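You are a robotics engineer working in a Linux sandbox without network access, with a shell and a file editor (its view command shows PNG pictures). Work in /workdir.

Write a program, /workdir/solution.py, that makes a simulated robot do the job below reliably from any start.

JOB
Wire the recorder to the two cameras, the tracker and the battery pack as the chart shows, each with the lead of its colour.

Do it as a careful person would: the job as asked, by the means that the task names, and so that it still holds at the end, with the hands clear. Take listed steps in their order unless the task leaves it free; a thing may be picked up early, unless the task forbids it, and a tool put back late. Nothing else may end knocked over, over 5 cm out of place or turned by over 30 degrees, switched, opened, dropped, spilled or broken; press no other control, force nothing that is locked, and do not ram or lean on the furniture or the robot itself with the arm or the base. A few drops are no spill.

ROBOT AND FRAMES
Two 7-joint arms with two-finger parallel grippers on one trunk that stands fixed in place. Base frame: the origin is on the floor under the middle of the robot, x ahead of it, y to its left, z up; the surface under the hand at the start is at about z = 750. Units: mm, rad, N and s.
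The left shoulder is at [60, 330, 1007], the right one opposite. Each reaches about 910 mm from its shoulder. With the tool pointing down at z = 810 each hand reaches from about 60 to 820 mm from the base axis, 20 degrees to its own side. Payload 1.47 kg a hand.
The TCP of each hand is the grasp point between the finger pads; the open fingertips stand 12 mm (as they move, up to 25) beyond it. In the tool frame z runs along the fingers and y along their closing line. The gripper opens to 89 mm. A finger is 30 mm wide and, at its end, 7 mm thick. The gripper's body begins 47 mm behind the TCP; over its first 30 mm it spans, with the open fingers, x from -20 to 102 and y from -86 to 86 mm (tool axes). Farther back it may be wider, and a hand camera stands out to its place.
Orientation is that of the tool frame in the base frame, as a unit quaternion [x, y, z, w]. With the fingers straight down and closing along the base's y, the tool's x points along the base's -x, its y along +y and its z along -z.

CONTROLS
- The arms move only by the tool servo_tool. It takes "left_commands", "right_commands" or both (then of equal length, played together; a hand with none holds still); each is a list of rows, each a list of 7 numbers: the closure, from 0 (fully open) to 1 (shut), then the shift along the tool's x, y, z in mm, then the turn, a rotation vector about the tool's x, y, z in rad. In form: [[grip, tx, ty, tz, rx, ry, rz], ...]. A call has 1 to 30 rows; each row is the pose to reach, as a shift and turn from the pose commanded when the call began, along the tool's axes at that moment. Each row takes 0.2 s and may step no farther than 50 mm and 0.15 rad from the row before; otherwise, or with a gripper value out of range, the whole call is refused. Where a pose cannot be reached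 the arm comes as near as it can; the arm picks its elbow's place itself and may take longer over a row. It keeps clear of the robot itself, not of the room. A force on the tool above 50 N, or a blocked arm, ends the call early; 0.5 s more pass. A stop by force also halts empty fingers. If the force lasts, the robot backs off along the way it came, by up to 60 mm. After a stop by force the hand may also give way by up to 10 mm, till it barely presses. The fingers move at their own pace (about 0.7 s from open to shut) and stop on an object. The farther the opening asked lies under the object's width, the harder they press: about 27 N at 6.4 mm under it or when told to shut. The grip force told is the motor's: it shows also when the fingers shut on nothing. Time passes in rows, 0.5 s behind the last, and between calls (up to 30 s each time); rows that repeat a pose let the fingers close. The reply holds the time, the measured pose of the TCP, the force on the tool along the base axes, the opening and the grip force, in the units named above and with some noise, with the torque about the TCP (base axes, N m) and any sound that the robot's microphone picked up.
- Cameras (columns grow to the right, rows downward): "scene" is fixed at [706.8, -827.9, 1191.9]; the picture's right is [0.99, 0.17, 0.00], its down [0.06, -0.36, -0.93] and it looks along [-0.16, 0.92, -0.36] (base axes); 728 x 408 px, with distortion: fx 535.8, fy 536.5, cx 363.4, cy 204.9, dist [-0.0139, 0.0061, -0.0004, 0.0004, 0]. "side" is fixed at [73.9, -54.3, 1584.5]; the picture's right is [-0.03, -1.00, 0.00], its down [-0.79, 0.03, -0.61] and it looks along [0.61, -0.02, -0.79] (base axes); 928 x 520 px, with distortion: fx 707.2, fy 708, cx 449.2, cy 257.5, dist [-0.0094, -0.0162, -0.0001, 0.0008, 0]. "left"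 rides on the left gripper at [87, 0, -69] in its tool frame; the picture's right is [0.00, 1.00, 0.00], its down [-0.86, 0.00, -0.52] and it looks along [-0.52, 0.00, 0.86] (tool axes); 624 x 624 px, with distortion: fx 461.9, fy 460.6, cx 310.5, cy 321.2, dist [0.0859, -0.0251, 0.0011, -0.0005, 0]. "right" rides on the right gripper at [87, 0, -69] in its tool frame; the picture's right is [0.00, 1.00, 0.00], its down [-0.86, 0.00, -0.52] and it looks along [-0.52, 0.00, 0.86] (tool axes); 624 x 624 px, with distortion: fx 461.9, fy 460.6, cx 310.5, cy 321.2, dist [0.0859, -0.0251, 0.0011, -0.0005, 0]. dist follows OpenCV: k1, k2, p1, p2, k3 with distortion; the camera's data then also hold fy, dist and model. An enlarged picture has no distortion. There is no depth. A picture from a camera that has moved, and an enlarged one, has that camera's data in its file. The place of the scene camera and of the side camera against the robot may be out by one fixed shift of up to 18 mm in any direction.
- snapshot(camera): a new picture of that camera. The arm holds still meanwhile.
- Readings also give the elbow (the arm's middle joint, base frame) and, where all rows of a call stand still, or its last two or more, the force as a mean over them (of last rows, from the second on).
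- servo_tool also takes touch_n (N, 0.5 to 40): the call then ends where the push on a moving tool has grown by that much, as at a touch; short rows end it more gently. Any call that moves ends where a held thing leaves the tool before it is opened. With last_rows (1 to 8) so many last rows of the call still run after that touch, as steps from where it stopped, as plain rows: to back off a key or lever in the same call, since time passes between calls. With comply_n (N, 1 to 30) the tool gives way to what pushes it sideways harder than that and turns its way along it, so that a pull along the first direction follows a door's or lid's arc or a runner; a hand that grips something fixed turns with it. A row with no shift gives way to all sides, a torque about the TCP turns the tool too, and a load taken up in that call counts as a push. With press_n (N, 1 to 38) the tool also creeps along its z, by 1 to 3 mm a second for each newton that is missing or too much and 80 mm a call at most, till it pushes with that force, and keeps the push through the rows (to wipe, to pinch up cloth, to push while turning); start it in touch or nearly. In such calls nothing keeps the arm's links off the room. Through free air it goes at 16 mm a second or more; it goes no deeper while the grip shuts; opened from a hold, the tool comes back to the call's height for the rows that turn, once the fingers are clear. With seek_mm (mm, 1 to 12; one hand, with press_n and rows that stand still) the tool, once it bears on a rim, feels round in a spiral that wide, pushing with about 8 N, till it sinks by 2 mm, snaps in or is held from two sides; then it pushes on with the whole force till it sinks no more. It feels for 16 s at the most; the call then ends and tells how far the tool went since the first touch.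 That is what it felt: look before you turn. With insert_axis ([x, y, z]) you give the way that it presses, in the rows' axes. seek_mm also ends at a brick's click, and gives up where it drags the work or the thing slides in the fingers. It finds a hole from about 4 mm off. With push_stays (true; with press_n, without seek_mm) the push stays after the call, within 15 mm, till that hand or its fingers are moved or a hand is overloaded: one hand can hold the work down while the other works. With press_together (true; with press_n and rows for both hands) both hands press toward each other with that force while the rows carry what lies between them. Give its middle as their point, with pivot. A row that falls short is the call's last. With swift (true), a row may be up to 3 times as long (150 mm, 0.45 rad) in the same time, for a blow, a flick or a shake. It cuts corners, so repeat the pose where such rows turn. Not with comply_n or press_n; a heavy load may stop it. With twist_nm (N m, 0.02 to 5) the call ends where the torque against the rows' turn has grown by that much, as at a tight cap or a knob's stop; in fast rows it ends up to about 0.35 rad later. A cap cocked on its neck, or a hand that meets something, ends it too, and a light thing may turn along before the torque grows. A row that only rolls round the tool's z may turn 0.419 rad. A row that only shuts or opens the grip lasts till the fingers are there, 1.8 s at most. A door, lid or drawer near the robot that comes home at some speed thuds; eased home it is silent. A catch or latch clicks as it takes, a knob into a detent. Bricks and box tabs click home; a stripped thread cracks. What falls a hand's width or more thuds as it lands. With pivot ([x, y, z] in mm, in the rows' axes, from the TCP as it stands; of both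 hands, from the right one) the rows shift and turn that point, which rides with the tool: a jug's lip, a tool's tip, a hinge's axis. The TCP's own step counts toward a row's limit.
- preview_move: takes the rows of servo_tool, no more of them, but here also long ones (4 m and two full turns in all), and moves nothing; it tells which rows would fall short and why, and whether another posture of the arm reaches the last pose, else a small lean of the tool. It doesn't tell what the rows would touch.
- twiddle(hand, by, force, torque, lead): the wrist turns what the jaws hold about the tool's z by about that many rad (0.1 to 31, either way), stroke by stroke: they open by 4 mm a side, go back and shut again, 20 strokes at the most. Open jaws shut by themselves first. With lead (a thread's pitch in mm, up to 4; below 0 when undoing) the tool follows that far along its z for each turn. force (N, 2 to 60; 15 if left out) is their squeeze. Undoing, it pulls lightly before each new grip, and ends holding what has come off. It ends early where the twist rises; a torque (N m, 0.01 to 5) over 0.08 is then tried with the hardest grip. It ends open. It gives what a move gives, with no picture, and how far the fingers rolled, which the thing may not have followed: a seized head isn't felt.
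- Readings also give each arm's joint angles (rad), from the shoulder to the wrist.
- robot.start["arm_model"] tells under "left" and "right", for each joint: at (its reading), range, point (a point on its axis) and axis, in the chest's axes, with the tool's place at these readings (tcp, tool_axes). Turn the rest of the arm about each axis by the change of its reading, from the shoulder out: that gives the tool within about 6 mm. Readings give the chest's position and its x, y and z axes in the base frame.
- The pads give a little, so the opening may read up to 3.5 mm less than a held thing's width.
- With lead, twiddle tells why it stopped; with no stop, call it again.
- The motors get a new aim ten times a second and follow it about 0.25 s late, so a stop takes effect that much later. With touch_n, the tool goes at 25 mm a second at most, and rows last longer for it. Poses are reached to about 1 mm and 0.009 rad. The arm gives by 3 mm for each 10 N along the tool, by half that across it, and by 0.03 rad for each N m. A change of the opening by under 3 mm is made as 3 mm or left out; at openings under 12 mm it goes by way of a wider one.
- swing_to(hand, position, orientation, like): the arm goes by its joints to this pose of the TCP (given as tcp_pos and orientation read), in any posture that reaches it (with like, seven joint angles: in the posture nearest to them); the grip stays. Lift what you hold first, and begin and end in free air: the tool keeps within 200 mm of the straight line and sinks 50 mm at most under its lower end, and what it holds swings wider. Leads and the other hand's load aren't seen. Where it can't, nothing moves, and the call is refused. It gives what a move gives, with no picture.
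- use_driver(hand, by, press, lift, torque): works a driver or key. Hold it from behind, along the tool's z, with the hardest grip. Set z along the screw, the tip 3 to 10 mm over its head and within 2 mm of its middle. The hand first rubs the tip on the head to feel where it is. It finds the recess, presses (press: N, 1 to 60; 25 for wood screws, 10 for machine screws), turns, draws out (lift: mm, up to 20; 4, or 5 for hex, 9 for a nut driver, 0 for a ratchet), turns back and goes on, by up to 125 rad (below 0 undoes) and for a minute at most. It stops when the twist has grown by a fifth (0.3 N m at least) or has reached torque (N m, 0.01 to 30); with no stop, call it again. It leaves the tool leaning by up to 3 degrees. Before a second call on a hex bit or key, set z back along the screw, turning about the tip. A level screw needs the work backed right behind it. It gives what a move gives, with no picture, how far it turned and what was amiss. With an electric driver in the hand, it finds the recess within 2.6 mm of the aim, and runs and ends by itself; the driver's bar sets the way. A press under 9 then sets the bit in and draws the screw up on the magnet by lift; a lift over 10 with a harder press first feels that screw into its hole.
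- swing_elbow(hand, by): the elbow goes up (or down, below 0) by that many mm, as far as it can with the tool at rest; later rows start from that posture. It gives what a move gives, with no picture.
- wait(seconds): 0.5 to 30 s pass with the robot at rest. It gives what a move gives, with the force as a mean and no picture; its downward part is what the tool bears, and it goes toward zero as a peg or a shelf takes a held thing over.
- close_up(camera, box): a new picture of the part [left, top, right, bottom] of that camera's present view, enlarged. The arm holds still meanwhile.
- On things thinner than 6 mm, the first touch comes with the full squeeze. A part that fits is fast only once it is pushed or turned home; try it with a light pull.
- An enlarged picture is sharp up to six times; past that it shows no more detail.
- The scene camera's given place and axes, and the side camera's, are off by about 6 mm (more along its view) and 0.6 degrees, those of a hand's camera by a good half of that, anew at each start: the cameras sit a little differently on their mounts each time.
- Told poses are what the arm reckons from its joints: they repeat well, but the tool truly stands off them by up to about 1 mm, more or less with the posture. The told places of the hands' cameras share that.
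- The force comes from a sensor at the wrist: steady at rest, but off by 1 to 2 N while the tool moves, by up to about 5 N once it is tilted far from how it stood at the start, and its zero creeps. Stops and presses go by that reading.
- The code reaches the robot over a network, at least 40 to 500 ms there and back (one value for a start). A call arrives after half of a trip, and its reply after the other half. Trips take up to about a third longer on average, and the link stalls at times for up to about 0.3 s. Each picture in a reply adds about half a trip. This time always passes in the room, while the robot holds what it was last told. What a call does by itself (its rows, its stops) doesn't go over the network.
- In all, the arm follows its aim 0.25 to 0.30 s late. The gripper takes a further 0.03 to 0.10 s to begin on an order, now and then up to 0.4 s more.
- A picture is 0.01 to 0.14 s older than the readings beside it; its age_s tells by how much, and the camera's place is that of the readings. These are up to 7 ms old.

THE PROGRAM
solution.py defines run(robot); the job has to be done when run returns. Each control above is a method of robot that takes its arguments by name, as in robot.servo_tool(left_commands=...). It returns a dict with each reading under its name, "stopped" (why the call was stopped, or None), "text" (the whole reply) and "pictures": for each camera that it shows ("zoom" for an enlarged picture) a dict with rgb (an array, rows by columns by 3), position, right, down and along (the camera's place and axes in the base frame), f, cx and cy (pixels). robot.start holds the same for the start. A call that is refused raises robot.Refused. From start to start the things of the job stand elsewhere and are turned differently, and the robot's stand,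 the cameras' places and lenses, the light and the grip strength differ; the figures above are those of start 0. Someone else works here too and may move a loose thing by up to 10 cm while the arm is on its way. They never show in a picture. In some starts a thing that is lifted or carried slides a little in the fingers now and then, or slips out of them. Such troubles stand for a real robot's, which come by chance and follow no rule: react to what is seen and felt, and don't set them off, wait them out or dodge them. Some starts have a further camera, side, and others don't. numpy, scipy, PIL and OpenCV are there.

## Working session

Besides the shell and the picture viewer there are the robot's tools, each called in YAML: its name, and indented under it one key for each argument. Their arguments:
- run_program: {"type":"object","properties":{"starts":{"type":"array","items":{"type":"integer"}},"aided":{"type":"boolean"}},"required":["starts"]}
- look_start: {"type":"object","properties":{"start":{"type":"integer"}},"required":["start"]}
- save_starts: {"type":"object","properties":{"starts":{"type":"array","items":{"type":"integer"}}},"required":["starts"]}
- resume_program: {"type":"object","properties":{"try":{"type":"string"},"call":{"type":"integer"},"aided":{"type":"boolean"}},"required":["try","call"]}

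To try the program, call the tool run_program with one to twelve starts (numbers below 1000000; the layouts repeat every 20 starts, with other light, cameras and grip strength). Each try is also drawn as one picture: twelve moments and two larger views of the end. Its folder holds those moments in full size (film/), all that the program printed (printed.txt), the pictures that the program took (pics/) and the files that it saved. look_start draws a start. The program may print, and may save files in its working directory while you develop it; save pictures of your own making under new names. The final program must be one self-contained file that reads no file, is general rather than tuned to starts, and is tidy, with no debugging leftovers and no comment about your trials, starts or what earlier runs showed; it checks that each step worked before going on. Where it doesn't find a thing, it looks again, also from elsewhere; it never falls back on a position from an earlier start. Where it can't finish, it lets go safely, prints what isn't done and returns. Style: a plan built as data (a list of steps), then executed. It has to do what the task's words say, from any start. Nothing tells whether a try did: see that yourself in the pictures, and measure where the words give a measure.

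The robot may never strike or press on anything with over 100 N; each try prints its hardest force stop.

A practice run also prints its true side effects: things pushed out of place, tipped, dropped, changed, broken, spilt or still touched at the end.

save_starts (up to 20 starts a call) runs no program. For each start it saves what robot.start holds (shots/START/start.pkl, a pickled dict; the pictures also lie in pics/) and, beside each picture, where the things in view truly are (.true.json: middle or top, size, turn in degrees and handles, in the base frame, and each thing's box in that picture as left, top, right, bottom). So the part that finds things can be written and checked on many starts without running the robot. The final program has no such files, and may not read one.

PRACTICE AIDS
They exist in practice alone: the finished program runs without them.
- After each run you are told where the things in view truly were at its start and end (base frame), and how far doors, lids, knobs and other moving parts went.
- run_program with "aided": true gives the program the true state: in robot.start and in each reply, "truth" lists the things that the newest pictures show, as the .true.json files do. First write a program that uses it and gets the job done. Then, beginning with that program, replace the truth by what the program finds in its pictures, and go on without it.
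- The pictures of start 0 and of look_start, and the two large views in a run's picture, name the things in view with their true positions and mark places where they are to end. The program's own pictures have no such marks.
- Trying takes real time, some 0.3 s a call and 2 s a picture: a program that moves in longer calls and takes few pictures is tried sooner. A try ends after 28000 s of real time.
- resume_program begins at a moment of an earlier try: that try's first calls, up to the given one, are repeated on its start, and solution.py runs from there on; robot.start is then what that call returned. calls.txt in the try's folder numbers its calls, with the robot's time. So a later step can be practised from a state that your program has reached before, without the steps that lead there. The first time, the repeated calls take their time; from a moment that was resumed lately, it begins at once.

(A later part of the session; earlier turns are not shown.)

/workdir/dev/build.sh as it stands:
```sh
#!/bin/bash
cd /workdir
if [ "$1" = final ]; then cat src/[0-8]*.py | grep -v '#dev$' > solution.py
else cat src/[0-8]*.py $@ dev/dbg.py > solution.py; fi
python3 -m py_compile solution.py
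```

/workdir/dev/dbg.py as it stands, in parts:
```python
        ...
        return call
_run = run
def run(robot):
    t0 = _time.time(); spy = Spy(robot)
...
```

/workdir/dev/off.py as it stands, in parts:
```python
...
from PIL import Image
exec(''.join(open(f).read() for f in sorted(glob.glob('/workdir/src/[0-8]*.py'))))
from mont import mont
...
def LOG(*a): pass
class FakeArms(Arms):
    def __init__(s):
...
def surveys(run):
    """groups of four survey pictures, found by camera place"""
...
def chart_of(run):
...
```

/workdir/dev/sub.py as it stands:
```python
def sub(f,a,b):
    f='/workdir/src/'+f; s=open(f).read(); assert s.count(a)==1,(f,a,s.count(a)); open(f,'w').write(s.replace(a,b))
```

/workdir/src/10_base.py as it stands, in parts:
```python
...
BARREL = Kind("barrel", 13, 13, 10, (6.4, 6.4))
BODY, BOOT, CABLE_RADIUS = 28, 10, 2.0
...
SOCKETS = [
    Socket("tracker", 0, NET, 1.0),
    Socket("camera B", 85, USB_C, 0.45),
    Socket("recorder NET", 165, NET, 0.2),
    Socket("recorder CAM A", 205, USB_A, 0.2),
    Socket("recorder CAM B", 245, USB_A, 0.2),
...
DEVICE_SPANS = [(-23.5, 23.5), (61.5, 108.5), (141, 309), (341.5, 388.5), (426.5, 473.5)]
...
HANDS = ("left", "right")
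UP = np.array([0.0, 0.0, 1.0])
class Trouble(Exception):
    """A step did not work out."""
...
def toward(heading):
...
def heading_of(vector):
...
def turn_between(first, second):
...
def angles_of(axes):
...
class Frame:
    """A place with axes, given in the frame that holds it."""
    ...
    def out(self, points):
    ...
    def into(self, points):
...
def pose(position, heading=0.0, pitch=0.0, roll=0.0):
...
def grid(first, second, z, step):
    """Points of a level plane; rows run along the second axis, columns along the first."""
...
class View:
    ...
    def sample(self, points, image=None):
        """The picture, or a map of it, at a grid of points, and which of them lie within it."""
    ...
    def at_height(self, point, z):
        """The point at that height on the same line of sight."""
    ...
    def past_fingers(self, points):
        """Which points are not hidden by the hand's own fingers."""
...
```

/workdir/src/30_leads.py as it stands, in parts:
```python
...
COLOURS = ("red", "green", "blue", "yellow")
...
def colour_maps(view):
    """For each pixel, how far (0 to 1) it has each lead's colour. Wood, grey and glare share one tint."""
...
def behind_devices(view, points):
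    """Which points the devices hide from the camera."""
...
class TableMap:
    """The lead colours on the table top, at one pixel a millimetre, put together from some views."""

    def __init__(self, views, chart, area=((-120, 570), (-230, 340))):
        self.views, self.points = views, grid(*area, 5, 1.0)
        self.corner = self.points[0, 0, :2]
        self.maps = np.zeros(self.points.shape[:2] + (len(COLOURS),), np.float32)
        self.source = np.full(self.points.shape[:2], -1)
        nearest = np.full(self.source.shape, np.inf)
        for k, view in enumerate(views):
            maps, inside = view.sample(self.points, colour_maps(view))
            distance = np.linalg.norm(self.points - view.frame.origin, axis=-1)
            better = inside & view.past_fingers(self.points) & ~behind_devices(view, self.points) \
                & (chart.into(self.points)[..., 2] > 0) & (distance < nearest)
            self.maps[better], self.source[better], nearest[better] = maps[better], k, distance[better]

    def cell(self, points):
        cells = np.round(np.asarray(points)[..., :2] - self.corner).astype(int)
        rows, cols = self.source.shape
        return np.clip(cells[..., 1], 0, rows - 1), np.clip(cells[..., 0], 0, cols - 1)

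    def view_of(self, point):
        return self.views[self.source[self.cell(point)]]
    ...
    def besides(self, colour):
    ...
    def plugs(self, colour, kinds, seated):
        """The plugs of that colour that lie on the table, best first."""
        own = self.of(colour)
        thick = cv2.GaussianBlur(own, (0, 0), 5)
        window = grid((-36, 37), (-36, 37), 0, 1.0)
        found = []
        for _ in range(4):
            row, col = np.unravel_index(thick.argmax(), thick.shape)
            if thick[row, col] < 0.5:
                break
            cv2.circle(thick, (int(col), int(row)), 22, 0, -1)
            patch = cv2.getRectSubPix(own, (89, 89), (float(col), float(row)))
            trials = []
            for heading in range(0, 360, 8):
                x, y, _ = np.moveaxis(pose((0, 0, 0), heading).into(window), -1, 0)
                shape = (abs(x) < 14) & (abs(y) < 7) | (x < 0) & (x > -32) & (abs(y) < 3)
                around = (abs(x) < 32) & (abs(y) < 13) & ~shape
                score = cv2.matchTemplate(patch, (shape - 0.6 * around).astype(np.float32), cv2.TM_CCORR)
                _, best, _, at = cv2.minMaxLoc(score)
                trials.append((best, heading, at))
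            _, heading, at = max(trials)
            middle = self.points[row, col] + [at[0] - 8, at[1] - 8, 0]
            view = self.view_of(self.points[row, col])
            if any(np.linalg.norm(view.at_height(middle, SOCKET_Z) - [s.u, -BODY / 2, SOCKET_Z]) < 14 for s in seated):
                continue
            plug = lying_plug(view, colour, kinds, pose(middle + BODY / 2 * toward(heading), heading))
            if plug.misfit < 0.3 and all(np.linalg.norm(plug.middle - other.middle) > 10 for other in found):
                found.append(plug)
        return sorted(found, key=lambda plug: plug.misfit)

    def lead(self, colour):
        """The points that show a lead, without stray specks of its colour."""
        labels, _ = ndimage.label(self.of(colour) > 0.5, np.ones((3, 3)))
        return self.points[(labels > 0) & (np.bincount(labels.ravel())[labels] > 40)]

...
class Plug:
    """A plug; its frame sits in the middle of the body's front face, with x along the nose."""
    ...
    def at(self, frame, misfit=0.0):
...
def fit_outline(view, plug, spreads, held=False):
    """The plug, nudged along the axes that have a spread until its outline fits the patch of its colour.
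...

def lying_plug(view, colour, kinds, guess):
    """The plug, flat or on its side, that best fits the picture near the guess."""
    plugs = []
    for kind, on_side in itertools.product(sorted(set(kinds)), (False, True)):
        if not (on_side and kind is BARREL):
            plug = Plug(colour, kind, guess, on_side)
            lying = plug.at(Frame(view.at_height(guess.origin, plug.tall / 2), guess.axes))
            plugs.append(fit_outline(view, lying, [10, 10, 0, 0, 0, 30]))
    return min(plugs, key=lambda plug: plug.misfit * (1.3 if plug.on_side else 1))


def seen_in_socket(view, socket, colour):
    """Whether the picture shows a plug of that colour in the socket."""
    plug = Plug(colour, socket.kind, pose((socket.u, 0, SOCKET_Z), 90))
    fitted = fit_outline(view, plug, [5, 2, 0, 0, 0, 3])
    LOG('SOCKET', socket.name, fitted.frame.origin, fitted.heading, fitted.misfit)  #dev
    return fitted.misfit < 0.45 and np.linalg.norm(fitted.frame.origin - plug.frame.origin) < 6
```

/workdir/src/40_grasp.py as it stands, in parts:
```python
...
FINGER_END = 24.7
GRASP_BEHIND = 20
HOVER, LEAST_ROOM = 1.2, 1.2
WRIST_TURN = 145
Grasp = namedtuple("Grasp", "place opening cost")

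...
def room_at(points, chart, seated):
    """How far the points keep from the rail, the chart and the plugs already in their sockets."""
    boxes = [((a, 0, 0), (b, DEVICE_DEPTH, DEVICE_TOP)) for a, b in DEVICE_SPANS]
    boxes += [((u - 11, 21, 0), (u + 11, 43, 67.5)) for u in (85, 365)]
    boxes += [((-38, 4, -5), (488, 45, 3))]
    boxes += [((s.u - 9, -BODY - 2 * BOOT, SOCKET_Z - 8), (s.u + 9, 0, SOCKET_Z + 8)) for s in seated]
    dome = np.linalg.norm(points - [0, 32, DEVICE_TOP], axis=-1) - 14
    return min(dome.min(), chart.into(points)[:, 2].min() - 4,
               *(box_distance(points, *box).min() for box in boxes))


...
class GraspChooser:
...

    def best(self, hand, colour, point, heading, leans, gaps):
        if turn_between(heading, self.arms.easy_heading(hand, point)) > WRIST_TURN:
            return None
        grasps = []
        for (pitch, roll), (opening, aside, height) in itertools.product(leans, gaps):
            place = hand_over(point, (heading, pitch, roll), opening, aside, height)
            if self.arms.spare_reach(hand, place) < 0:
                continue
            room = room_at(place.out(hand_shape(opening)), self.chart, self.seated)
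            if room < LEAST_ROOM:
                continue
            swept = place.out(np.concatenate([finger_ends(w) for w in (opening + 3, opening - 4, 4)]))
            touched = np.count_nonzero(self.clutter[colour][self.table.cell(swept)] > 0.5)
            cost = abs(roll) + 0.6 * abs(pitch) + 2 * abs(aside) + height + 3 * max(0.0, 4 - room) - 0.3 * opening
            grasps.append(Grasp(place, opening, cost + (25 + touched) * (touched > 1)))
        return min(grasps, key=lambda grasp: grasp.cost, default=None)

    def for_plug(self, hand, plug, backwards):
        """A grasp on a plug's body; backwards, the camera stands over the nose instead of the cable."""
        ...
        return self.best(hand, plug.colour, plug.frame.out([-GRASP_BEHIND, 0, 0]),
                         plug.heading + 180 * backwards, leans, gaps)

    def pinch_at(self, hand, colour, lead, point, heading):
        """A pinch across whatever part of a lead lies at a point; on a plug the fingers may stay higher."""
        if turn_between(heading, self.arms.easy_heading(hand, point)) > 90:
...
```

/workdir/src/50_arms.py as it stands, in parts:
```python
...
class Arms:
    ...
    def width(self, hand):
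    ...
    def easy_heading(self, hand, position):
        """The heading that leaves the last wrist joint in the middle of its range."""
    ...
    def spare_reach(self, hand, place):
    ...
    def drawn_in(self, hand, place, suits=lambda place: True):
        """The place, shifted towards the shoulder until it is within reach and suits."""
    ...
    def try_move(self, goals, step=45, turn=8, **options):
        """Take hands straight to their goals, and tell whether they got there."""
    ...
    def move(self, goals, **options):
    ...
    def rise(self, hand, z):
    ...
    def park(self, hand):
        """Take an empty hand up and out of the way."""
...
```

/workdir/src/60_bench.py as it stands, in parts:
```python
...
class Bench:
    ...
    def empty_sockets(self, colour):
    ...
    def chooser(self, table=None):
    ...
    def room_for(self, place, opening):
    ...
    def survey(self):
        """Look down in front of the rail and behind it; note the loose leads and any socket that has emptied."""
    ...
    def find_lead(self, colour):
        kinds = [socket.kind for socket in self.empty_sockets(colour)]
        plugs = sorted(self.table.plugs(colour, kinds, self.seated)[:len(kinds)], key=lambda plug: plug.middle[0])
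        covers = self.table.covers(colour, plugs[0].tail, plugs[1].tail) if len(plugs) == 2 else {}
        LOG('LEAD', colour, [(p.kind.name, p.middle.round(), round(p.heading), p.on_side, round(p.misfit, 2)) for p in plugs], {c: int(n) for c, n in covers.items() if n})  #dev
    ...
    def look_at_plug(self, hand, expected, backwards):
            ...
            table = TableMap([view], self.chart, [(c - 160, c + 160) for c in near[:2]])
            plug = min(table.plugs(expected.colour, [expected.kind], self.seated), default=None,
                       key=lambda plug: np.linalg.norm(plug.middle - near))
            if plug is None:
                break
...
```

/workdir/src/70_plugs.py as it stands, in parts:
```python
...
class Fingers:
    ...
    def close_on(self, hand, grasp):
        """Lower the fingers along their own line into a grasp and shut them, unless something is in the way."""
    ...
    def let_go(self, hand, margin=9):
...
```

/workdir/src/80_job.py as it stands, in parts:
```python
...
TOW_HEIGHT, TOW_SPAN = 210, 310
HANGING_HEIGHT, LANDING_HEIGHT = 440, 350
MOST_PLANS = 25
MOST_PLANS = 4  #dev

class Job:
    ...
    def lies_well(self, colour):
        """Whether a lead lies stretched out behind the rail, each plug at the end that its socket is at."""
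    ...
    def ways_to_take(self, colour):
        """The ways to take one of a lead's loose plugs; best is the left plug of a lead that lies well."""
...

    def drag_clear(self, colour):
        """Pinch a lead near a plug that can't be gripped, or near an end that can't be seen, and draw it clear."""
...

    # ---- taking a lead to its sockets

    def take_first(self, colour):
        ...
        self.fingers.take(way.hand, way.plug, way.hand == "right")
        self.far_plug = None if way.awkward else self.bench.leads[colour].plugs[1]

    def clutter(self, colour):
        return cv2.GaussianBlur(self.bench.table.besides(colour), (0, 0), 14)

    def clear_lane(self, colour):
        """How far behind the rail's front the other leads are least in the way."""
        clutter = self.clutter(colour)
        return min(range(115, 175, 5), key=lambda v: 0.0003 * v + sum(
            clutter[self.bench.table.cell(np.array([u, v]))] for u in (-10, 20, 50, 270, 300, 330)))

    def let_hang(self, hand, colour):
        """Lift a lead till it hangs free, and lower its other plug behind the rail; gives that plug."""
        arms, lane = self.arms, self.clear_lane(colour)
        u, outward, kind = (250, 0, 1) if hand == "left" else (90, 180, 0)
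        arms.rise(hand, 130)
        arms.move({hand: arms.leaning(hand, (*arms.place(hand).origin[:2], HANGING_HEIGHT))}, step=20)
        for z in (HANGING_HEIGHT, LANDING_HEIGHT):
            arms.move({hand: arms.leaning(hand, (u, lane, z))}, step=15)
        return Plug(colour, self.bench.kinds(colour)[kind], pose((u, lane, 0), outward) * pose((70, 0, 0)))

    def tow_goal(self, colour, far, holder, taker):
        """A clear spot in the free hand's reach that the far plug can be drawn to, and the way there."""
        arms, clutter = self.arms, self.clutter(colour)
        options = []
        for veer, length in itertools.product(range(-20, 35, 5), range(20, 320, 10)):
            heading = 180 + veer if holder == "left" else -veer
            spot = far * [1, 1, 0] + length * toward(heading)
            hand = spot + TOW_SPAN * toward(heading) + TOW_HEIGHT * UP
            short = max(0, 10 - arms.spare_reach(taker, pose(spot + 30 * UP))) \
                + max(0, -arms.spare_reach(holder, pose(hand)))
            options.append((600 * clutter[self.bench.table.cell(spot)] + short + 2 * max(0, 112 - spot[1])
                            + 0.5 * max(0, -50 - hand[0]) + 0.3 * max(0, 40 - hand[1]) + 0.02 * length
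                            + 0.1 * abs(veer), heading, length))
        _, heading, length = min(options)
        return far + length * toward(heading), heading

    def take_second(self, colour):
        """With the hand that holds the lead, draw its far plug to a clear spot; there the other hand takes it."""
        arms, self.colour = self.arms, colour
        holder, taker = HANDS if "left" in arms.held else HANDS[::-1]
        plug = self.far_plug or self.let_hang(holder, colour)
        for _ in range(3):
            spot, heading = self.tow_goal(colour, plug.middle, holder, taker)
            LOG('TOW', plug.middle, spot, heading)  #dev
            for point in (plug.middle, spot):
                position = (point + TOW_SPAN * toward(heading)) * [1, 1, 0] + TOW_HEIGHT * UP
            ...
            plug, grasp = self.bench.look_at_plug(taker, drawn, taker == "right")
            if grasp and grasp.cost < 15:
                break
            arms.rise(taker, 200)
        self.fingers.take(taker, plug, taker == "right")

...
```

View /workdir/v/m.png

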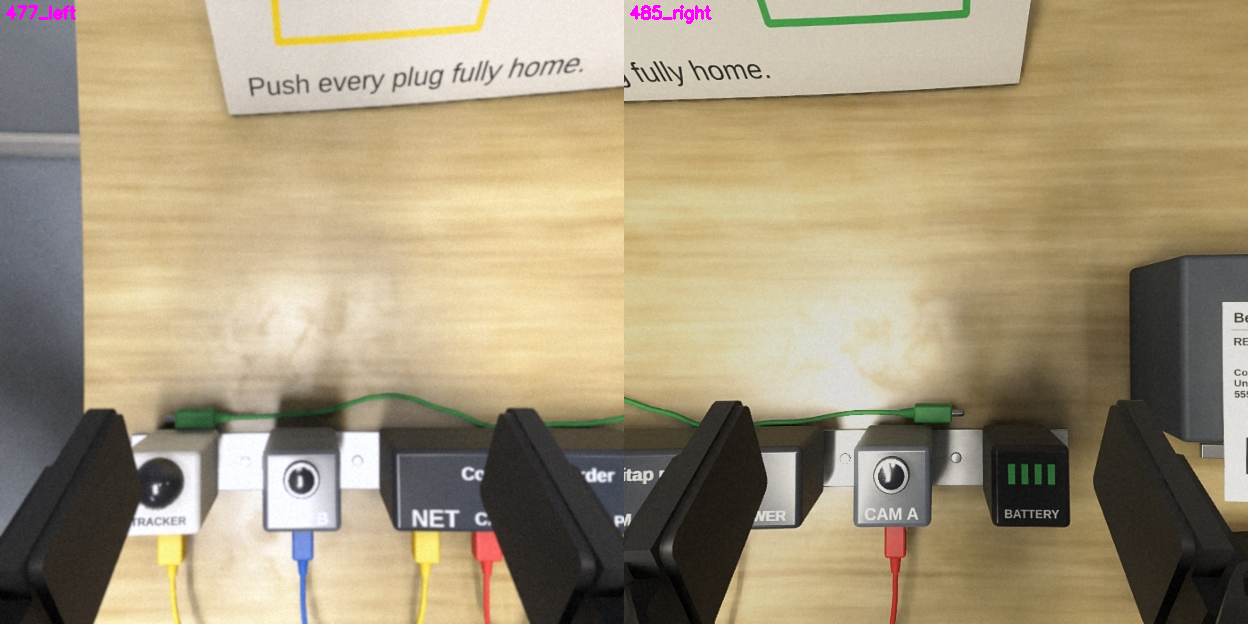

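```bash
cd /workdir; python3 - <<'E'
exec(open('/workdir/dev/sub.py').read())
def between(f,a,b,new):
    f='/workdir/src/'+f; s=open(f).read(); i=s.index(a); j=s.index(b,i) if b else len(s); open(f,'w').write(s[:i]+new+s[j:])
open('/workdir/dev/sub.py','a').write('''
def between(f,a,b,new):
    f='/workdir/src/'+f; s=open(f).read(); i=s.index(a); j=s.index(b,i) if b else len(s); open(f,'w').write(s[:i]+new+s[j:])
''')
between('30_leads.py','    def __init__(self, views, chart, area','    def cell(','''    def __init__(self, views, chart, area=((-120, 570), (-230, 340))):
        self.views, self.chart, self.points = [], chart, grid(*area, 5, 1.0)
        self.corner = self.points[0, 0, :2]
        self.maps = np.zeros(self.points.shape[:2] + (len(COLOURS),), np.float32)
        self.source = np.full(self.points.shape[:2], -1)
        self.distance = np.full(self.source.shape, np.inf)
        for view in views:
            self.add(view)

    def add(self, view, slack=0):
        """Take from a view what it shows from nearer by, give or take the slack."""
        maps, inside = view.sample(self.points, colour_maps(view))
        distance = np.linalg.norm(self.points - view.frame.origin, axis=-1)
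        better = inside & view.past_fingers(self.points) & ~behind_devices(view, self.points) \\
            & (self.chart.into(self.points)[..., 2] > 0) & (distance < self.distance + slack)
        self.maps[better], self.source[better], self.distance[better] = maps[better], len(self.views), distance[better]
        self.views.append(view)

''')
sub('30_leads.py','''"""The plugs of that colour that lie on the table, best first."""''','''"""The plugs of that colour that lie on the table, each as it fits each of the kinds."""''')
between('30_leads.py','            plug = lying_plug(view, colour, kinds,','    def lead(','''            guess = pose(middle + BODY / 2 * toward(heading), heading)
            fits = {kind: lying_plug(view, colour, kind, guess) for kind in set(kinds)}
            plug = min(fits.values(), key=lambda plug: plug.misfit)
            if plug.misfit < 0.3 and all(np.linalg.norm(plug.middle - other[plug.kind].middle) > 10 for other in found):
                found.append(fits)
        return found

''')
between('30_leads.py','def lying_plug(','def seen_in_socket','''def doubt(plug):
    return plug.misfit * (1.5 if plug.on_side else 1)


def lying_plug(view, colour, kind, guess):
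    """The plug, flat or on its side, that best fits the picture near the guess."""
    plugs = [Plug(colour, kind, guess, on_side) for on_side in {False, kind is not BARREL}]
    plugs = [plug.at(Frame(view.at_height(guess.origin, plug.tall / 2), guess.axes)) for plug in plugs]
    return min((fit_outline(view, plug, [10, 10, 0, 0, 0, 30]) for plug in plugs), key=doubt)


''')
sub('60_bench.py','''        kinds = [socket.kind for socket in self.empty_sockets(colour)]
        plugs = sorted(self.table.plugs(colour, kinds, self.seated)[:len(kinds)], key=lambda plug: plug.middle[0])
''','''        """A lead's loose plugs from left to right, one of each kind that it needs, and what lies on it."""
        kinds = [socket.kind for socket in self.empty_sockets(colour)]
        found = self.table.plugs(colour, kinds, self.seated)
        count = min(len(found), len(kinds))
        choices = [[fits[kind] for fits, kind in zip(some, order)]
                   for some in itertools.combinations(found, count) for order in itertools.permutations(kinds)]
        plugs = sorted(min(choices, key=lambda plugs: sum(map(doubt, plugs))), key=lambda plug: plug.middle[0])
''')
sub('60_bench.py','''            plug = min(table.plugs(expected.colour, [expected.kind], self.seated), default=None,
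                       key=lambda plug: np.linalg.norm(plug.middle - near))
''','''            self.table.add(view, slack=100)
            plugs = [fits[expected.kind] for fits in table.plugs(expected.colour, [expected.kind], self.seated)]
            plug = min(plugs, key=lambda plug: np.linalg.norm(plug.middle - near), default=None)
''')

# grasps
sub('40_grasp.py','def best(self, hand, colour, point, heading, leans, gaps):','def best(self, hand, colour, point, heading, leans, gaps, highest):')
sub('40_grasp.py','if self.arms.spare_reach(hand, place) < 0:','if self.arms.spare_reach(hand, place) < 0 or place.out(-FINGER_END * UP)[2] > highest:')
sub('40_grasp.py','plug.heading + 180 * backwards, leans, gaps)','plug.heading + 180 * backwards, leans, gaps, plug.tall - 5)')
sub('40_grasp.py','cost + (25 + touched) * (touched > 1)','cost + (CROWDED + 10 + touched) * (touched > 1)')
sub('40_grasp.py','HOVER, LEAST_ROOM = 1.2, 1.2\n','HOVER, LEAST_ROOM = 1.2, 1.2\nCROWDED = 20\n')
sub('40_grasp.py','(488, 45, 3))','(488, 46.5, 3))')
between('40_grasp.py','    def pinch_at(',None,'''    def pinch_at(self, hand, colour, lead, point, heading, highest):
        """A pinch across whatever part of a lead lies at a point."""
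        if turn_between(heading, self.arms.easy_heading(hand, point)) > 90:
            heading += 180
        frame = pose(point, heading)
        x, y, _ = frame.into(lead).T
        between = y[(abs(x) < 16) & (abs(y) < 20)]
        gaps = [(round(np.ptp(between) + more), 0, height) for more in (8, 13) for height in (HOVER, 4.5)]
        return self.best(hand, colour, frame.out([0, (between.min() + between.max()) / 2, 0]), heading,
                         [(0, 0), (0, -4), (0, 4)], gaps, highest)

    def for_dragging(self, hand, colour, plugs, near, tried):
        """A pinch on a lead, as close to a point as there is room for; the gaps between the devices give room."""
        lead = self.table.lead(colour)
        spots = []
        for point in lead[np.argsort(np.linalg.norm(lead - near, axis=1))][:1600:24]:
            around = lead[np.linalg.norm(lead - point, axis=1) < 22]
            if len(around) > 100:
                spots.append((point, heading_of(np.linalg.svd(around - around.mean(0), False)[2][0])))
        for (_, first), (second, _) in zip(DEVICE_SPANS, DEVICE_SPANS[1:]):
            middle = (first + second) / 2
            spots += [(np.r_[middle, point[1:]], 180) for point in lead[abs(lead[:, 0] - middle) < 11][::40]]
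        grasps = []
        for point, heading in spots:
            at_plug = any(np.linalg.norm(plug.middle - point) < 38 for plug in plugs)
            grasp = self.pinch_at(hand, colour, lead, point, heading, 5 if at_plug else 2.5)
            if grasp:
                repeats = sum(np.linalg.norm((point - spot)[:2]) < 15 for spot in tried)
                grasps.append(grasp._replace(cost=grasp.cost + 0.2 * np.linalg.norm(point - near) + 25 * repeats))
        return min(grasps, key=lambda grasp: grasp.cost, default=None)
''')

between('80_job.py','    def drag_clear(','    # ---- taking a lead','''    def clutter(self, colour):
        return cv2.GaussianBlur(self.bench.table.besides(colour), (0, 0), 14)

    def drag_way(self, colour, end, hand, grasp):
        """The shift that a pinch has room for and that takes a lead's end to the best place."""
        bench, clutter = self.bench, self.clutter(colour)
        low, high = ((20, 125), (330, 170)) if end[1] > 0 else ((40, -100), (400, -75))

        def cost(way):
            places = [pose(part * way + DRAG_LIFT * UP) * grasp.place for part in (0.1, 0.25, 0.5, 1)]
            room = min(bench.room_for(place, grasp.opening) for place in places)
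            goal = (end + way)[:2]
            return 600 * clutter[bench.table.cell(goal)] + np.linalg.norm(np.clip(goal, low, high) - goal) \\
                + 0.05 * np.linalg.norm(way) + 1000 * (room < 1 or self.arms.spare_reach(hand, places[-1]) < 0) \\
                + 1000 * (bench.room_for(pose(way) * grasp.place, grasp.opening) < 1)

        return min((length * toward(heading) for heading in range(0, 360, 30) for length in (40, 55, 70, 90)), key=cost)

    def drag_clear(self, colour):
        """Pinch a lead near a plug that can't be gripped, or near an end that can't be seen, and draw it clear."""
        arms, bench = self.arms, self.bench
        lead, plugs = bench.table.lead(colour), bench.leads[colour].plugs
        if not len(lead):
            return False
        home = [(s.u, 0, 0) for s in bench.wiring[colour] if s in bench.seated] + [(225, 0, 0)]
        end = plugs[0].middle if plugs else lead[np.linalg.norm(lead - home[0], axis=1).argmax()]
        grasps = {hand: bench.chooser().for_dragging(hand, colour, plugs, end, self.pinched) for hand in HANDS}
        hand = min(HANDS, key=lambda hand: grasps[hand].cost + 5 * (hand == "right") if grasps[hand] else np.inf)
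        if grasps[hand] is None:
            return False
        place, way = grasps[hand].place, self.drag_way(colour, end, hand, grasps[hand])
        LOG('DRAG', hand, end, way)  #dev
        self.pinched.append(place.origin)
        arms.move({hand: arms.drawn_in(hand, place * pose(110 * UP))})
        if self.fingers.close_on(hand, grasps[hand]) and arms.width(hand) > 0.3:
            for by in (DRAG_LIFT * UP, way + DRAG_LIFT * UP, way + 2 * UP):
                arms.try_move({hand: pose(by) * place}, step=10, touch_n=8)
        self.fingers.let_go(hand, 10)
        arms.park(hand)
        return True

    def make_ready(self, colour):
        """See to it that there is room to take a loose plug of a lead, if possible in the best way."""
        self.colour = colour
        for attempt in range(5):
            ways = self.ways_to_take(colour)
            if ways and (attempt > 2 or ways[0].cost < CROWDED and not (ways[0].awkward and self.lies_well(colour))):
                return
            if not self.drag_clear(colour):
                break
            self.bench.survey()
        if not self.ways_to_take(colour):
            raise Trouble(f"the {colour} lead could not be laid clear")

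''')
sub('80_job.py','''        self.far_plug = None if way.awkward else self.bench.leads[colour].plugs[1]

    def clutter(self, colour):
        return cv2.GaussianBlur(self.bench.table.besides(colour), (0, 0), 14)
''','''        self.far_plug = None if way.awkward else self.bench.leads[colour].plugs[1]
''')
sub('80_job.py','''        plug = self.far_plug or self.let_hang(holder, colour)
        for _ in range(3):
''','''        plug = self.far_plug
        for attempt in range(5):
            if plug is None or attempt == 3:
                plug = self.let_hang(holder, colour)
''')
sub('80_job.py','''            if grasp and grasp.cost < 15:
                break
            arms.rise(taker, 200)
''','''            if grasp and grasp.cost < CROWDED:
                break
            arms.park(taker)
''')
sub('80_job.py','HANGING_HEIGHT, LANDING_HEIGHT = 440, 350\n','HANGING_HEIGHT, LANDING_HEIGHT = 440, 350\nDRAG_LIFT = 15\n')
E
dev/build.sh && python3 dev/lint.py; cat > /tmp/a.py <<'E'
exec(open('/workdir/dev/off.py').read())
def offline_job(run,k):
    job=Job.__new__(Job); job.arms=FakeArms(); job.bench=b=Bench(job.arms); job.pinched=[]; job.setbacks=dict.fromkeys(COLOURS,0)
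    b.chart=chart_of(run); b.wiring=dict(yellow=[SOCKETS[0],SOCKETS[2]],blue=[SOCKETS[1],SOCKETS[4]],red=[SOCKETS[3],SOCKETS[6]],green=[SOCKETS[5],SOCKETS[7]])
    b.table=TableMap(surveys(run)[k],b.chart); b.leads={c:b.find_lead(c) for c in COLOURS}
    return job
if __name__=='__main__':
  for run,k in (('runs/017_start9',0),('runs/017_start12',0),('runs/017_start12',-1)):
    job=offline_job(run,k); b=job.bench
    for c in COLOURS if k==0 else ['green']:
        pl=b.leads[c].plugs; t=time.time()
        print(c,[(p.kind.name,p.on_side) for p in pl],[(w.awkward,round(w.cost),w.hand) for w in job.ways_to_take(c)],end=' ')
        for h in HANDS:
            g=b.chooser().for_dragging(h,c,pl,pl[0].middle,[])
            if g: print(h,g.place.origin.round(1),angles_of(g.place.axes).round(),g.opening,round(g.cost),job.drag_way(c,pl[0].middle,h,g).round(),end=' ')
        print(round(time.time()-t,1))
  v=surveys(run)[-1][1]; vs=np.arange(35,62,1.); print(np.c_[vs,v.sample(np.stack([42.5+0*vs,vs,0*vs+3],-1)[None])[0][0]].astype(int).tolist())
E
cp /tmp/a.py dev/t8.py; python3 dev/t8.py
```

```text
undefined set()
unused ['last'] ['_']
unknown members set()
long [1453, 1456, 1471, 1472, 1473, 1478]
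red [('USB-A', False), ('USB-C', False)] [(False, -7, 'left'), (True, 4, 'right')] left [ 46.  125.6  25.9] [177.  -0.   0.] 31 -8 [40.  0.  0.] right [ 46.  125.6  25.9] [177.  -0.   0.] 31 -8 [40.  0.  0.] 2.0
green [('barrel', False), ('barrel', False)] [(False, -6, 'left'), (True, -6, 'right')] left [108.  157.4  25.9] [-179.   -0.    0.] 21 -5 [61. 35.  0.] right [108.  157.4  25.9] [-179.   -0.    0.] 21 -5 [61. 35.  0.] 1.7
blue [('USB-C', False), ('USB-A', False)] [(False, -6, 'left')] left [ 74.  223.9  25.9] [-178.   -0.    0.] 27 -7 [-48. -28.   0.] right [ 74.1 222.4  27.3] [-178.   -0.   -4.] 27 -3 [-48. -28.   0.] 1.2
yellow [('network', False), ('network', False)] [(False, -7, 'left'), (True, -7, 'right'), (True, 7, 'right')] left [-16.1 158.5  25.9] [-173.   -0.    0.] 31 -8 [35. 20.  0.] right [-16.1 158.5  25.9] [-173.   -0.    0.] 31 -8 [35. 20.  0.] 2.2
red [('USB-A', False), ('USB-C', False)] [] right [325.2  85.5  25.9] [180.  -0.   0.] 20 40 [-35.  61.   0.] 1.3
green [('barrel', False), ('barrel', False)] [] left [42.5 57.5 29.2] [180.  -0.   0.] 18 14 [ 0. 70.  0.] right [42.5 57.5 29.2] [180.  -0.   0.] 18 14 [ 0. 70.  0.] 1.8
blue [('USB-C', False), ('USB-A', False)] [(False, -3, 'left')] left [  3.9 239.2  27.3] [177.  -0.  -4.] 28 -3 [ 45. -78.   0.] 1.0
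yellow [('network', False), ('network', False)] [(True, 1, 'left'), (True, 1, 'right'), (True, 11, 'left'), (True, 11, 'right')] left [ -9.4 -19.6  25.9] [87. -0.  0.] 34 -7 [ 45. -78.   0.] right [ -9.4 -19.6  25.9] [-93.  -0.   0.] 34 -7 [ 45. -78.   0.] 2.2
green [('barrel', False), ('barrel', False)] [] left [42.5 57.  29.2] [180.  -0.   0.] 19 14 [ 0. 70.  0.] right [42.5 57.  29.2] [180.  -0.   0.] 19 14 [ 0. 70.  0.] 1.6
[[35, 249, 252, 255], [36, 249, 253, 255], [37, 250, 253, 254], [38, 250, 253, 254], [39, 251, 252, 255], [40, 251, 252, 255], [41, 250, 251, 254], [42, 251, 252, 255], [43, 249, 251, 255], [44, 241, 242, 248], [45, 195, 195, 199], [46, 168, 163, 161], [47, 179, 171, 164], [48, 185, 175, 166], [49, 184, 175, 169], [50, 189, 180, 171], [51, 195, 184, 174], [52, 193, 182, 173], [53, 193, 183, 174], [54, 178, 180, 164], [55, 133, 155, 124], [56, 92, 137, 93], [57, 79, 130, 82], [58, 77, 113, 75], [59, 89, 100, 77], [60, 109, 106, 90], [61, 134, 126, 107]]
```

```bash
cd /workdir; python3 - <<'E'
exec(open('/workdir/dev/sub.py').read())
sub('40_grasp.py','(488, 46.5, 3))','(488, 45.5, 3))')
s=open('dev/dbg.py').read()
s=s.replace("_run = run\n","import builtins as _b\ndef print(*a):\n    if a[0].startswith(('Planning', 'All', 'Not', 'real')): _b.print(*a)\n_run = run\n")
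open('dev/dbg.py','w').write(s)
E
dev/build.sh
```

```text
(no output)
```

run_program:
  starts: [12,17,14,5]
  aided: true

```text
start 12: the program crashed; ended at 0 s after 0 calls; force stops 0; side effects: none; picture: runs/018_start12/film.png
truly, at the start (base frame, mm): yellow lead middle [638.0, 31.0, 753.0]; yellow plug middle [780.0, -99.0, 757.0], turned -132.0 degrees; yellow plug middle [496.0, 161.0, 757.0], turned 48.0 degrees; red lead middle [669.0, -118.0, 753.0]; red plug middle [520.0, 1.0, 758.0], turned 52.0 degrees; red plug middle [818.0, -236.0, 755.0], turned -128.0 degrees; blue lead middle [707.0, 54.0, 752.0]; blue plug middle [839.0, -83.0, 755.0], turned -136.0 degrees; blue plug middle [575.0, 190.0, 755.0], turned 44.0 degrees; green lead middle [581.0, -75.0, 752.0]; green plug middle [446.0, 60.0, 756.0], turned 45.0 degrees; green plug middle [716.0, -210.0, 756.0], turned -135.0 degrees
truly, at the end (base frame, mm): yellow lead middle [638.0, 31.0, 753.0]; yellow plug middle [780.0, -99.0, 757.0], turned -132.0 degrees; yellow plug middle [496.0, 161.0, 757.0], turned 48.0 degrees; red lead middle [669.0, -118.0, 753.0]; red plug middle [520.0, 1.0, 758.0], turned 52.0 degrees; red plug middle [818.0, -236.0, 755.0], turned -128.0 degrees; blue lead middle [707.0, 54.0, 752.0]; blue plug middle [839.0, -83.0, 755.0], turned -136.0 degrees; blue plug middle [575.0, 190.0, 755.0], turned 44.0 degrees; green lead middle [581.0, -75.0, 752.0]; green plug middle [446.0, 60.0, 756.0], turned 45.0 degrees; green plug middle [716.0, -210.0, 756.0], turned -135.0 degrees
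Traceback (most recent call last):
  File "solution.py", line 1487, in run
    _run(spy)
    ~~~~^^^^^
  File "solution.py", line 1434, in run
    execute(job.looking_plan())
    ~~~~~~~^^^^^^^^^^^^^^^^^^^^
  File "solution.py", line 1426, in execute
    LOG('STEP', step.text)  #dev
    ~~~^^^^^^^^^^^^^^^^^^^
  File "solution.py", line 1450, in LOG
    def LOG(*a): print(*a, file=_log)
                 ~~~~~^^^^^^^^^^^^^^^
TypeError: print() got an unexpected keyword argument 'file'

start 17: the program crashed; ended at 0 s after 0 calls; force stops 0; side effects: none; picture: runs/018_start17/film.png
truly, at the start (base frame, mm): yellow lead middle [649.0, 42.0, 753.0]; yellow plug middle [787.0, -92.0, 757.0], turned -134.0 degrees; yellow plug middle [511.0, 177.0, 757.0], turned 46.0 degrees; red lead middle [626.0, -112.0, 752.0]; red plug middle [492.0, 23.0, 755.0], turned 45.0 degrees; red plug middle [760.0, -245.0, 755.0], turned -135.0 degrees; blue lead middle [767.0, -14.0, 752.0]; blue plug middle [900.0, -150.0, 755.0], turned -136.0 degrees; blue plug middle [634.0, 122.0, 755.0], turned 44.0 degrees; green lead middle [705.0, -82.0, 752.0]; green plug middle [588.0, 68.0, 756.0], turned 38.0 degrees; green plug middle [823.0, -233.0, 756.0], turned -142.0 degrees
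truly, at the end (base frame, mm): yellow lead middle [649.0, 42.0, 753.0]; yellow plug middle [787.0, -92.0, 757.0], turned -134.0 degrees; yellow plug middle [511.0, 177.0, 757.0], turned 46.0 degrees; red lead middle [626.0, -112.0, 752.0]; red plug middle [492.0, 23.0, 755.0], turned 45.0 degrees; red plug middle [760.0, -245.0, 755.0], turned -135.0 degrees; blue lead middle [767.0, -14.0, 752.0]; blue plug middle [900.0, -150.0, 755.0], turned -136.0 degrees; blue plug middle [634.0, 122.0, 755.0], turned 44.0 degrees; green lead middle [705.0, -82.0, 752.0]; green plug middle [588.0, 68.0, 756.0], turned 38.0 degrees; green plug middle [823.0, -233.0, 756.0], turned -142.0 degrees
Traceback (most recent call last):
  File "solution.py", line 1487, in run
    _run(spy)
    ~~~~^^^^^
  File "solution.py", line 1434, in run
    execute(job.looking_plan())
    ~~~~~~~^^^^^^^^^^^^^^^^^^^^
  File "solution.py", line 1426, in execute
    LOG('STEP', step.text)  #dev
    ~~~^^^^^^^^^^^^^^^^^^^
  File "solution.py", line 1450, in LOG
    def LOG(*a): print(*a, file=_log)
                 ~~~~~^^^^^^^^^^^^^^^
TypeError: print() got an unexpected keyword argument 'file'

start 14: the program crashed; ended at 0 s after 0 calls; force stops 0; side effects: none; picture: runs/018_start14/film.png
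truly, at the start (base frame, mm): yellow lead middle [638.0, 35.0, 753.0]; yellow plug middle [781.0, -94.0, 757.0], turned -132.0 degrees; yellow plug middle [496.0, 165.0, 757.0], turned 48.0 degrees; red lead middle [554.0, -43.0, 752.0]; red plug middle [420.0, 93.0, 755.0], turned 45.0 degrees; red plug middle [687.0, -178.0, 755.0], turned -135.0 degrees; blue lead middle [695.0, 72.0, 752.0]; blue plug middle [839.0, -53.0, 755.0], turned -131.0 degrees; blue plug middle [553.0, 197.0, 755.0], turned 49.0 degrees; green lead middle [621.0, -19.0, 752.0]; green plug middle [475.0, 103.0, 756.0], turned 50.0 degrees; green plug middle [768.0, -142.0, 756.0], turned -130.0 degrees
truly, at the end (base frame, mm): yellow lead middle [638.0, 35.0, 753.0]; yellow plug middle [781.0, -94.0, 757.0], turned -132.0 degrees; yellow plug middle [496.0, 165.0, 757.0], turned 48.0 degrees; red lead middle [554.0, -43.0, 752.0]; red plug middle [420.0, 93.0, 755.0], turned 45.0 degrees; red plug middle [687.0, -178.0, 755.0], turned -135.0 degrees; blue lead middle [695.0, 72.0, 752.0]; blue plug middle [839.0, -53.0, 755.0], turned -131.0 degrees; blue plug middle [553.0, 197.0, 755.0], turned 49.0 degrees; green lead middle [621.0, -19.0, 752.0]; green plug middle [475.0, 103.0, 756.0], turned 50.0 degrees; green plug middle [768.0, -142.0, 756.0], turned -130.0 degrees
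Traceback (most recent call last):
  File "solution.py", line 1487, in run
    _run(spy)
    ~~~~^^^^^
  File "solution.py", line 1434, in run
    execute(job.looking_plan())
    ~~~~~~~^^^^^^^^^^^^^^^^^^^^
  File "solution.py", line 1426, in execute
    LOG('STEP', step.text)  #dev
    ~~~^^^^^^^^^^^^^^^^^^^
  File "solution.py", line 1450, in LOG
    def LOG(*a): print(*a, file=_log)
                 ~~~~~^^^^^^^^^^^^^^^
TypeError: print() got an unexpected keyword argument 'file'

start 5: the program crashed; ended at 0 s after 0 calls; force stops 0; side effects: none; picture: runs/018_start5/film.png
truly, at the start (base frame, mm): yellow lead middle [635.0, 0.0, 756.0]; yellow plug middle [784.0, -111.0, 758.0], turned -118.0 degrees; yellow plug middle [508.0, 141.0, 757.0], turned 42.0 degrees; red lead middle [583.0, -29.0, 752.0]; red plug middle [462.0, 119.0, 755.0], turned 39.0 degrees; red plug middle [703.0, -175.0, 755.0], turned -141.0 degrees; blue lead middle [719.0, -52.0, 752.0]; blue plug middle [808.0, -216.0, 755.0], turned -140.0 degrees; blue plug middle [636.0, 114.0, 755.0], turned 28.0 degrees; green lead middle [699.0, -59.0, 753.0]; green plug middle [537.0, 9.0, 756.0], turned 90.0 degrees; green plug middle [839.0, -182.0, 756.0], turned -130.0 degrees; wiring chart middle [785.0, 160.0, 883.0], turned -46.0 degrees
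truly, at the end (base frame, mm): yellow lead middle [635.0, 0.0, 756.0]; yellow plug middle [784.0, -111.0, 758.0], turned -118.0 degrees; yellow plug middle [508.0, 141.0, 757.0], turned 42.0 degrees; red lead middle [583.0, -29.0, 752.0]; red plug middle [462.0, 119.0, 755.0], turned 39.0 degrees; red plug middle [703.0, -175.0, 755.0], turned -141.0 degrees; blue lead middle [719.0, -52.0, 752.0]; blue plug middle [808.0, -216.0, 755.0], turned -140.0 degrees; blue plug middle [636.0, 114.0, 755.0], turned 28.0 degrees; green lead middle [699.0, -59.0, 753.0]; green plug middle [537.0, 9.0, 756.0], turned 90.0 degrees; green plug middle [839.0, -182.0, 756.0], turned -130.0 degrees; wiring chart middle [785.0, 160.0, 883.0], turned -46.0 degrees
Traceback (most recent call last):
  File "solution.py", line 1487, in run
    _run(spy)
    ~~~~^^^^^
  File "solution.py", line 1434, in run
    execute(job.looking_plan())
    ~~~~~~~^^^^^^^^^^^^^^^^^^^^
  File "solution.py", line 1426, in execute
    LOG('STEP', step.text)  #dev
    ~~~^^^^^^^^^^^^^^^^^^^
  File "solution.py", line 1450, in LOG
    def LOG(*a): print(*a, file=_log)
                 ~~~~~^^^^^^^^^^^^^^^
TypeError: print() got an unexpected keyword argument 'file'
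```

```bash
cd /workdir; sed -i 's/def LOG(\*a): print(\*a, file=_log)/def LOG(*a): _b.print(*a, file=_log)/' dev/dbg.py; dev/build.sh; python3 -c "
import runpy,os; os.chdir('/tmp'); m=runpy.run_path('/workdir/solution.py'); m['LOG']('x',1); m['print']('All ok')"
```

```text
All ok
```

run_program:
  starts: [12,17,14,5]
  aided: true

```text
start 12: the program ran to its end; ended at 899 s after 539 calls; force stops 0; side effects: none; picture: runs/019_start12/film.png
truly, at the start (base frame, mm): yellow lead middle [638.0, 31.0, 753.0]; yellow plug middle [780.0, -99.0, 757.0], turned -132.0 degrees; yellow plug middle [496.0, 161.0, 757.0], turned 48.0 degrees; red lead middle [669.0, -118.0, 753.0]; red plug middle [520.0, 1.0, 758.0], turned 52.0 degrees; red plug middle [818.0, -236.0, 755.0], turned -128.0 degrees; blue lead middle [707.0, 54.0, 752.0]; blue plug middle [839.0, -83.0, 755.0], turned -136.0 degrees; blue plug middle [575.0, 190.0, 755.0], turned 44.0 degrees; green lead middle [581.0, -75.0, 752.0]; green plug middle [446.0, 60.0, 756.0], turned 45.0 degrees; green plug middle [716.0, -210.0, 756.0], turned -135.0 degrees
truly, at the end (base frame, mm): yellow lead middle [385.0, -115.0, 767.0]; yellow plug middle [507.0, -101.0, 786.0], turned -45.0 degrees; yellow plug middle [391.0, 16.0, 786.0], turned -45.0 degrees; red lead middle [528.0, -259.0, 768.0]; red plug middle [534.0, -131.0, 786.0], turned -45.0 degrees; red plug middle [646.0, -245.0, 786.0], turned -45.0 degrees; blue lead middle [442.0, -174.0, 768.0]; blue plug middle [562.0, -159.0, 786.0], turned -46.0 degrees; blue plug middle [448.0, -47.0, 786.0], turned -45.0 degrees; green lead middle [586.0, -317.0, 768.0]; green plug middle [591.0, -187.0, 786.0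], turned -45.0 degrees; green plug middle [708.0, -304.0, 786.0], turned -45.0 degrees; shipping label middle [877.0, -340.0, 825.0], turned -45.0 degrees; camera box middle [785.0, -439.0, 771.0], turned -41.0 degrees; label feeder middle [895.0, -321.0, 787.0], turned -45.0 degrees; return carton left bottom flap middle [905.0, -594.0, 759.0], turned to 0.0 degrees (shut 90.0, open 0.0)
truly, parts that move: return carton left bottom flap turns from 90 (shut) to 0 (open) degrees: 0 at the start, 0 to 0 on the way, 0 at the end; return carton left wall turns from 90 (shut) to 0 (open) degrees: 2 at the start, 2 to 2 on the way, 2 at the end
All four leads are plugged in.
real 648 calls 539

start 17: the program ran to its end; ended at 928 s after 539 calls; force stops 0; side effects: none; picture: runs/019_start17/film.png
truly, at the start (base frame, mm): yellow lead middle [649.0, 42.0, 753.0]; yellow plug middle [787.0, -92.0, 757.0], turned -134.0 degrees; yellow plug middle [511.0, 177.0, 757.0], turned 46.0 degrees; red lead middle [626.0, -112.0, 752.0]; red plug middle [492.0, 23.0, 755.0], turned 45.0 degrees; red plug middle [760.0, -245.0, 755.0], turned -135.0 degrees; blue lead middle [767.0, -14.0, 752.0]; blue plug middle [900.0, -150.0, 755.0], turned -136.0 degrees; blue plug middle [634.0, 122.0, 755.0], turned 44.0 degrees; green lead middle [705.0, -82.0, 752.0]; green plug middle [588.0, 68.0, 756.0], turned 38.0 degrees; green plug middle [823.0, -233.0, 756.0], turned -142.0 degrees
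truly, at the end (base frame, mm): yellow lead middle [385.0, -115.0, 767.0]; yellow plug middle [507.0, -101.0, 786.0], turned -45.0 degrees; yellow plug middle [391.0, 16.0, 786.0], turned -45.0 degrees; red lead middle [527.0, -259.0, 769.0]; red plug middle [534.0, -131.0, 786.0], turned -45.0 degrees; red plug middle [646.0, -245.0, 786.0], turned -45.0 degrees; blue lead middle [443.0, -174.0, 768.0]; blue plug middle [562.0, -159.0, 786.0], turned -45.0 degrees; blue plug middle [448.0, -47.0, 786.0], turned -45.0 degrees; green lead middle [587.0, -318.0, 767.0]; green plug middle [591.0, -187.0, 786.0], turned -45.0 degrees; green plug middle [708.0, -304.0, 786.0], turned -45.0 degrees; shipping label middle [877.0, -340.0, 825.0], turned -45.0 degrees; camera box middle [785.0, -439.0, 771.0], turned -41.0 degrees; label feeder middle [895.0, -321.0, 787.0], turned -45.0 degrees; return carton left bottom flap middle [905.0, -594.0, 759.0], turned to 0.0 degrees (shut 90.0, open 0.0)
truly, parts that move: return carton left bottom flap turns from 90 (shut) to 0 (open) degrees: 0 at the start, 0 to 0 on the way, 0 at the end; return carton left wall turns from 90 (shut) to 0 (open) degrees: 2 at the start, 2 to 2 on the way, 2 at the end; return carton left top flap turns from 90 (shut) to 0 (open) degrees: 0 at the start, 0 to 0 on the way, 0 at the end
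All four leads are plugged in.
real 676 calls 539

start 14: the program ran to its end; ended at 677 s after 478 calls; force stops 0; side effects: none; picture: runs/019_start14/film.png
truly, at the start (base frame, mm): yellow lead middle [638.0, 35.0, 753.0]; yellow plug middle [781.0, -94.0, 757.0], turned -132.0 degrees; yellow plug middle [496.0, 165.0, 757.0], turned 48.0 degrees; red lead middle [554.0, -43.0, 752.0]; red plug middle [420.0, 93.0, 755.0], turned 45.0 degrees; red plug middle [687.0, -178.0, 755.0], turned -135.0 degrees; blue lead middle [695.0, 72.0, 752.0]; blue plug middle [839.0, -53.0, 755.0], turned -131.0 degrees; blue plug middle [553.0, 197.0, 755.0], turned 49.0 degrees; green lead middle [621.0, -19.0, 752.0]; green plug middle [475.0, 103.0, 756.0], turned 50.0 degrees; green plug middle [768.0, -142.0, 756.0], turned -130.0 degrees
truly, at the end (base frame, mm): yellow lead middle [385.0, -115.0, 767.0]; yellow plug middle [507.0, -101.0, 786.0], turned -45.0 degrees; yellow plug middle [391.0, 16.0, 786.0], turned -45.0 degrees; red lead middle [528.0, -259.0, 768.0]; red plug middle [534.0, -131.0, 786.0], turned -44.0 degrees; red plug middle [647.0, -245.0, 786.0], turned -45.0 degrees; blue lead middle [443.0, -175.0, 768.0]; blue plug middle [563.0, -159.0, 786.0], turned -45.0 degrees; blue plug middle [449.0, -47.0, 786.0], turned -45.0 degrees; green lead middle [587.0, -318.0, 767.0]; green plug middle [591.0, -187.0, 786.0], turned -45.0 degrees; green plug middle [708.0, -304.0, 786.0], turned -45.0 degrees; shipping label middle [877.0, -339.0, 825.0], turned -45.0 degrees; camera box middle [785.0, -438.0, 771.0], turned -41.0 degrees; label feeder middle [895.0, -321.0, 787.0], turned -45.0 degrees; return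 carton left bottom flap middle [905.0, -594.0, 759.0], turned to 0.0 degrees (shut 90.0, open 0.0)
truly, parts that move: return carton left bottom flap turns from 90 (shut) to 0 (open) degrees: 0 at the start, 0 to 0 on the way, 0 at the end; return carton left wall turns from 90 (shut) to 0 (open) degrees: 2 at the start, 2 to 2 on the way, 2 at the end
All four leads are plugged in.
real 528 calls 478

start 5: the program ran to its end; ended at 1038 s after 695 calls; force stops 0; side effects: none; picture: runs/019_start5/film.png
truly, at the start (base frame, mm): yellow lead middle [635.0, 0.0, 756.0]; yellow plug middle [784.0, -111.0, 758.0], turned -118.0 degrees; yellow plug middle [508.0, 141.0, 757.0], turned 42.0 degrees; red lead middle [583.0, -29.0, 752.0]; red plug middle [462.0, 119.0, 755.0], turned 39.0 degrees; red plug middle [703.0, -175.0, 755.0], turned -141.0 degrees; blue lead middle [719.0, -52.0, 752.0]; blue plug middle [808.0, -216.0, 755.0], turned -140.0 degrees; blue plug middle [636.0, 114.0, 755.0], turned 28.0 degrees; green lead middle [699.0, -59.0, 753.0]; green plug middle [537.0, 9.0, 756.0], turned 90.0 degrees; green plug middle [839.0, -182.0, 756.0], turned -130.0 degrees; wiring chart middle [785.0, 160.0, 883.0], turned -46.0 degrees
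truly, at the end (base frame, mm): yellow lead middle [385.0, -116.0, 767.0]; yellow plug middle [507.0, -101.0, 786.0], turned -45.0 degrees; yellow plug middle [391.0, 16.0, 786.0], turned -45.0 degrees; red lead middle [527.0, -259.0, 768.0]; red plug middle [534.0, -131.0, 786.0], turned -45.0 degrees; red plug middle [646.0, -245.0, 785.0], turned -45.0 degrees; blue lead middle [445.0, -176.0, 768.0]; blue plug middle [563.0, -159.0, 786.0], turned -45.0 degrees; blue plug middle [448.0, -46.0, 786.0], turned -45.0 degrees; green lead middle [587.0, -317.0, 767.0]; green plug middle [591.0, -187.0, 786.0], turned -45.0 degrees; green plug middle [708.0, -304.0, 786.0], turned -45.0 degrees; shipping label middle [877.0, -340.0, 825.0], turned -45.0 degrees; camera box middle [785.0, -439.0, 771.0], turned -41.0 degrees; label feeder middle [895.0, -321.0, 787.0], turned -45.0 degrees; return carton left bottom flap middle [905.0, -594.0, 759.0], turned to 0.0 degrees (shut 90.0, open 0.0)
truly, parts that move: return carton left bottom flap turns from 90 (shut) to 0 (open) degrees: 0 at the start, 0 to 0 on the way, 0 at the end; return carton left wall turns from 90 (shut) to 0 (open) degrees: 2 at the start, 2 to 2 on the way, 2 at the end
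All four leads are plugged in.
real 852 calls 695
```

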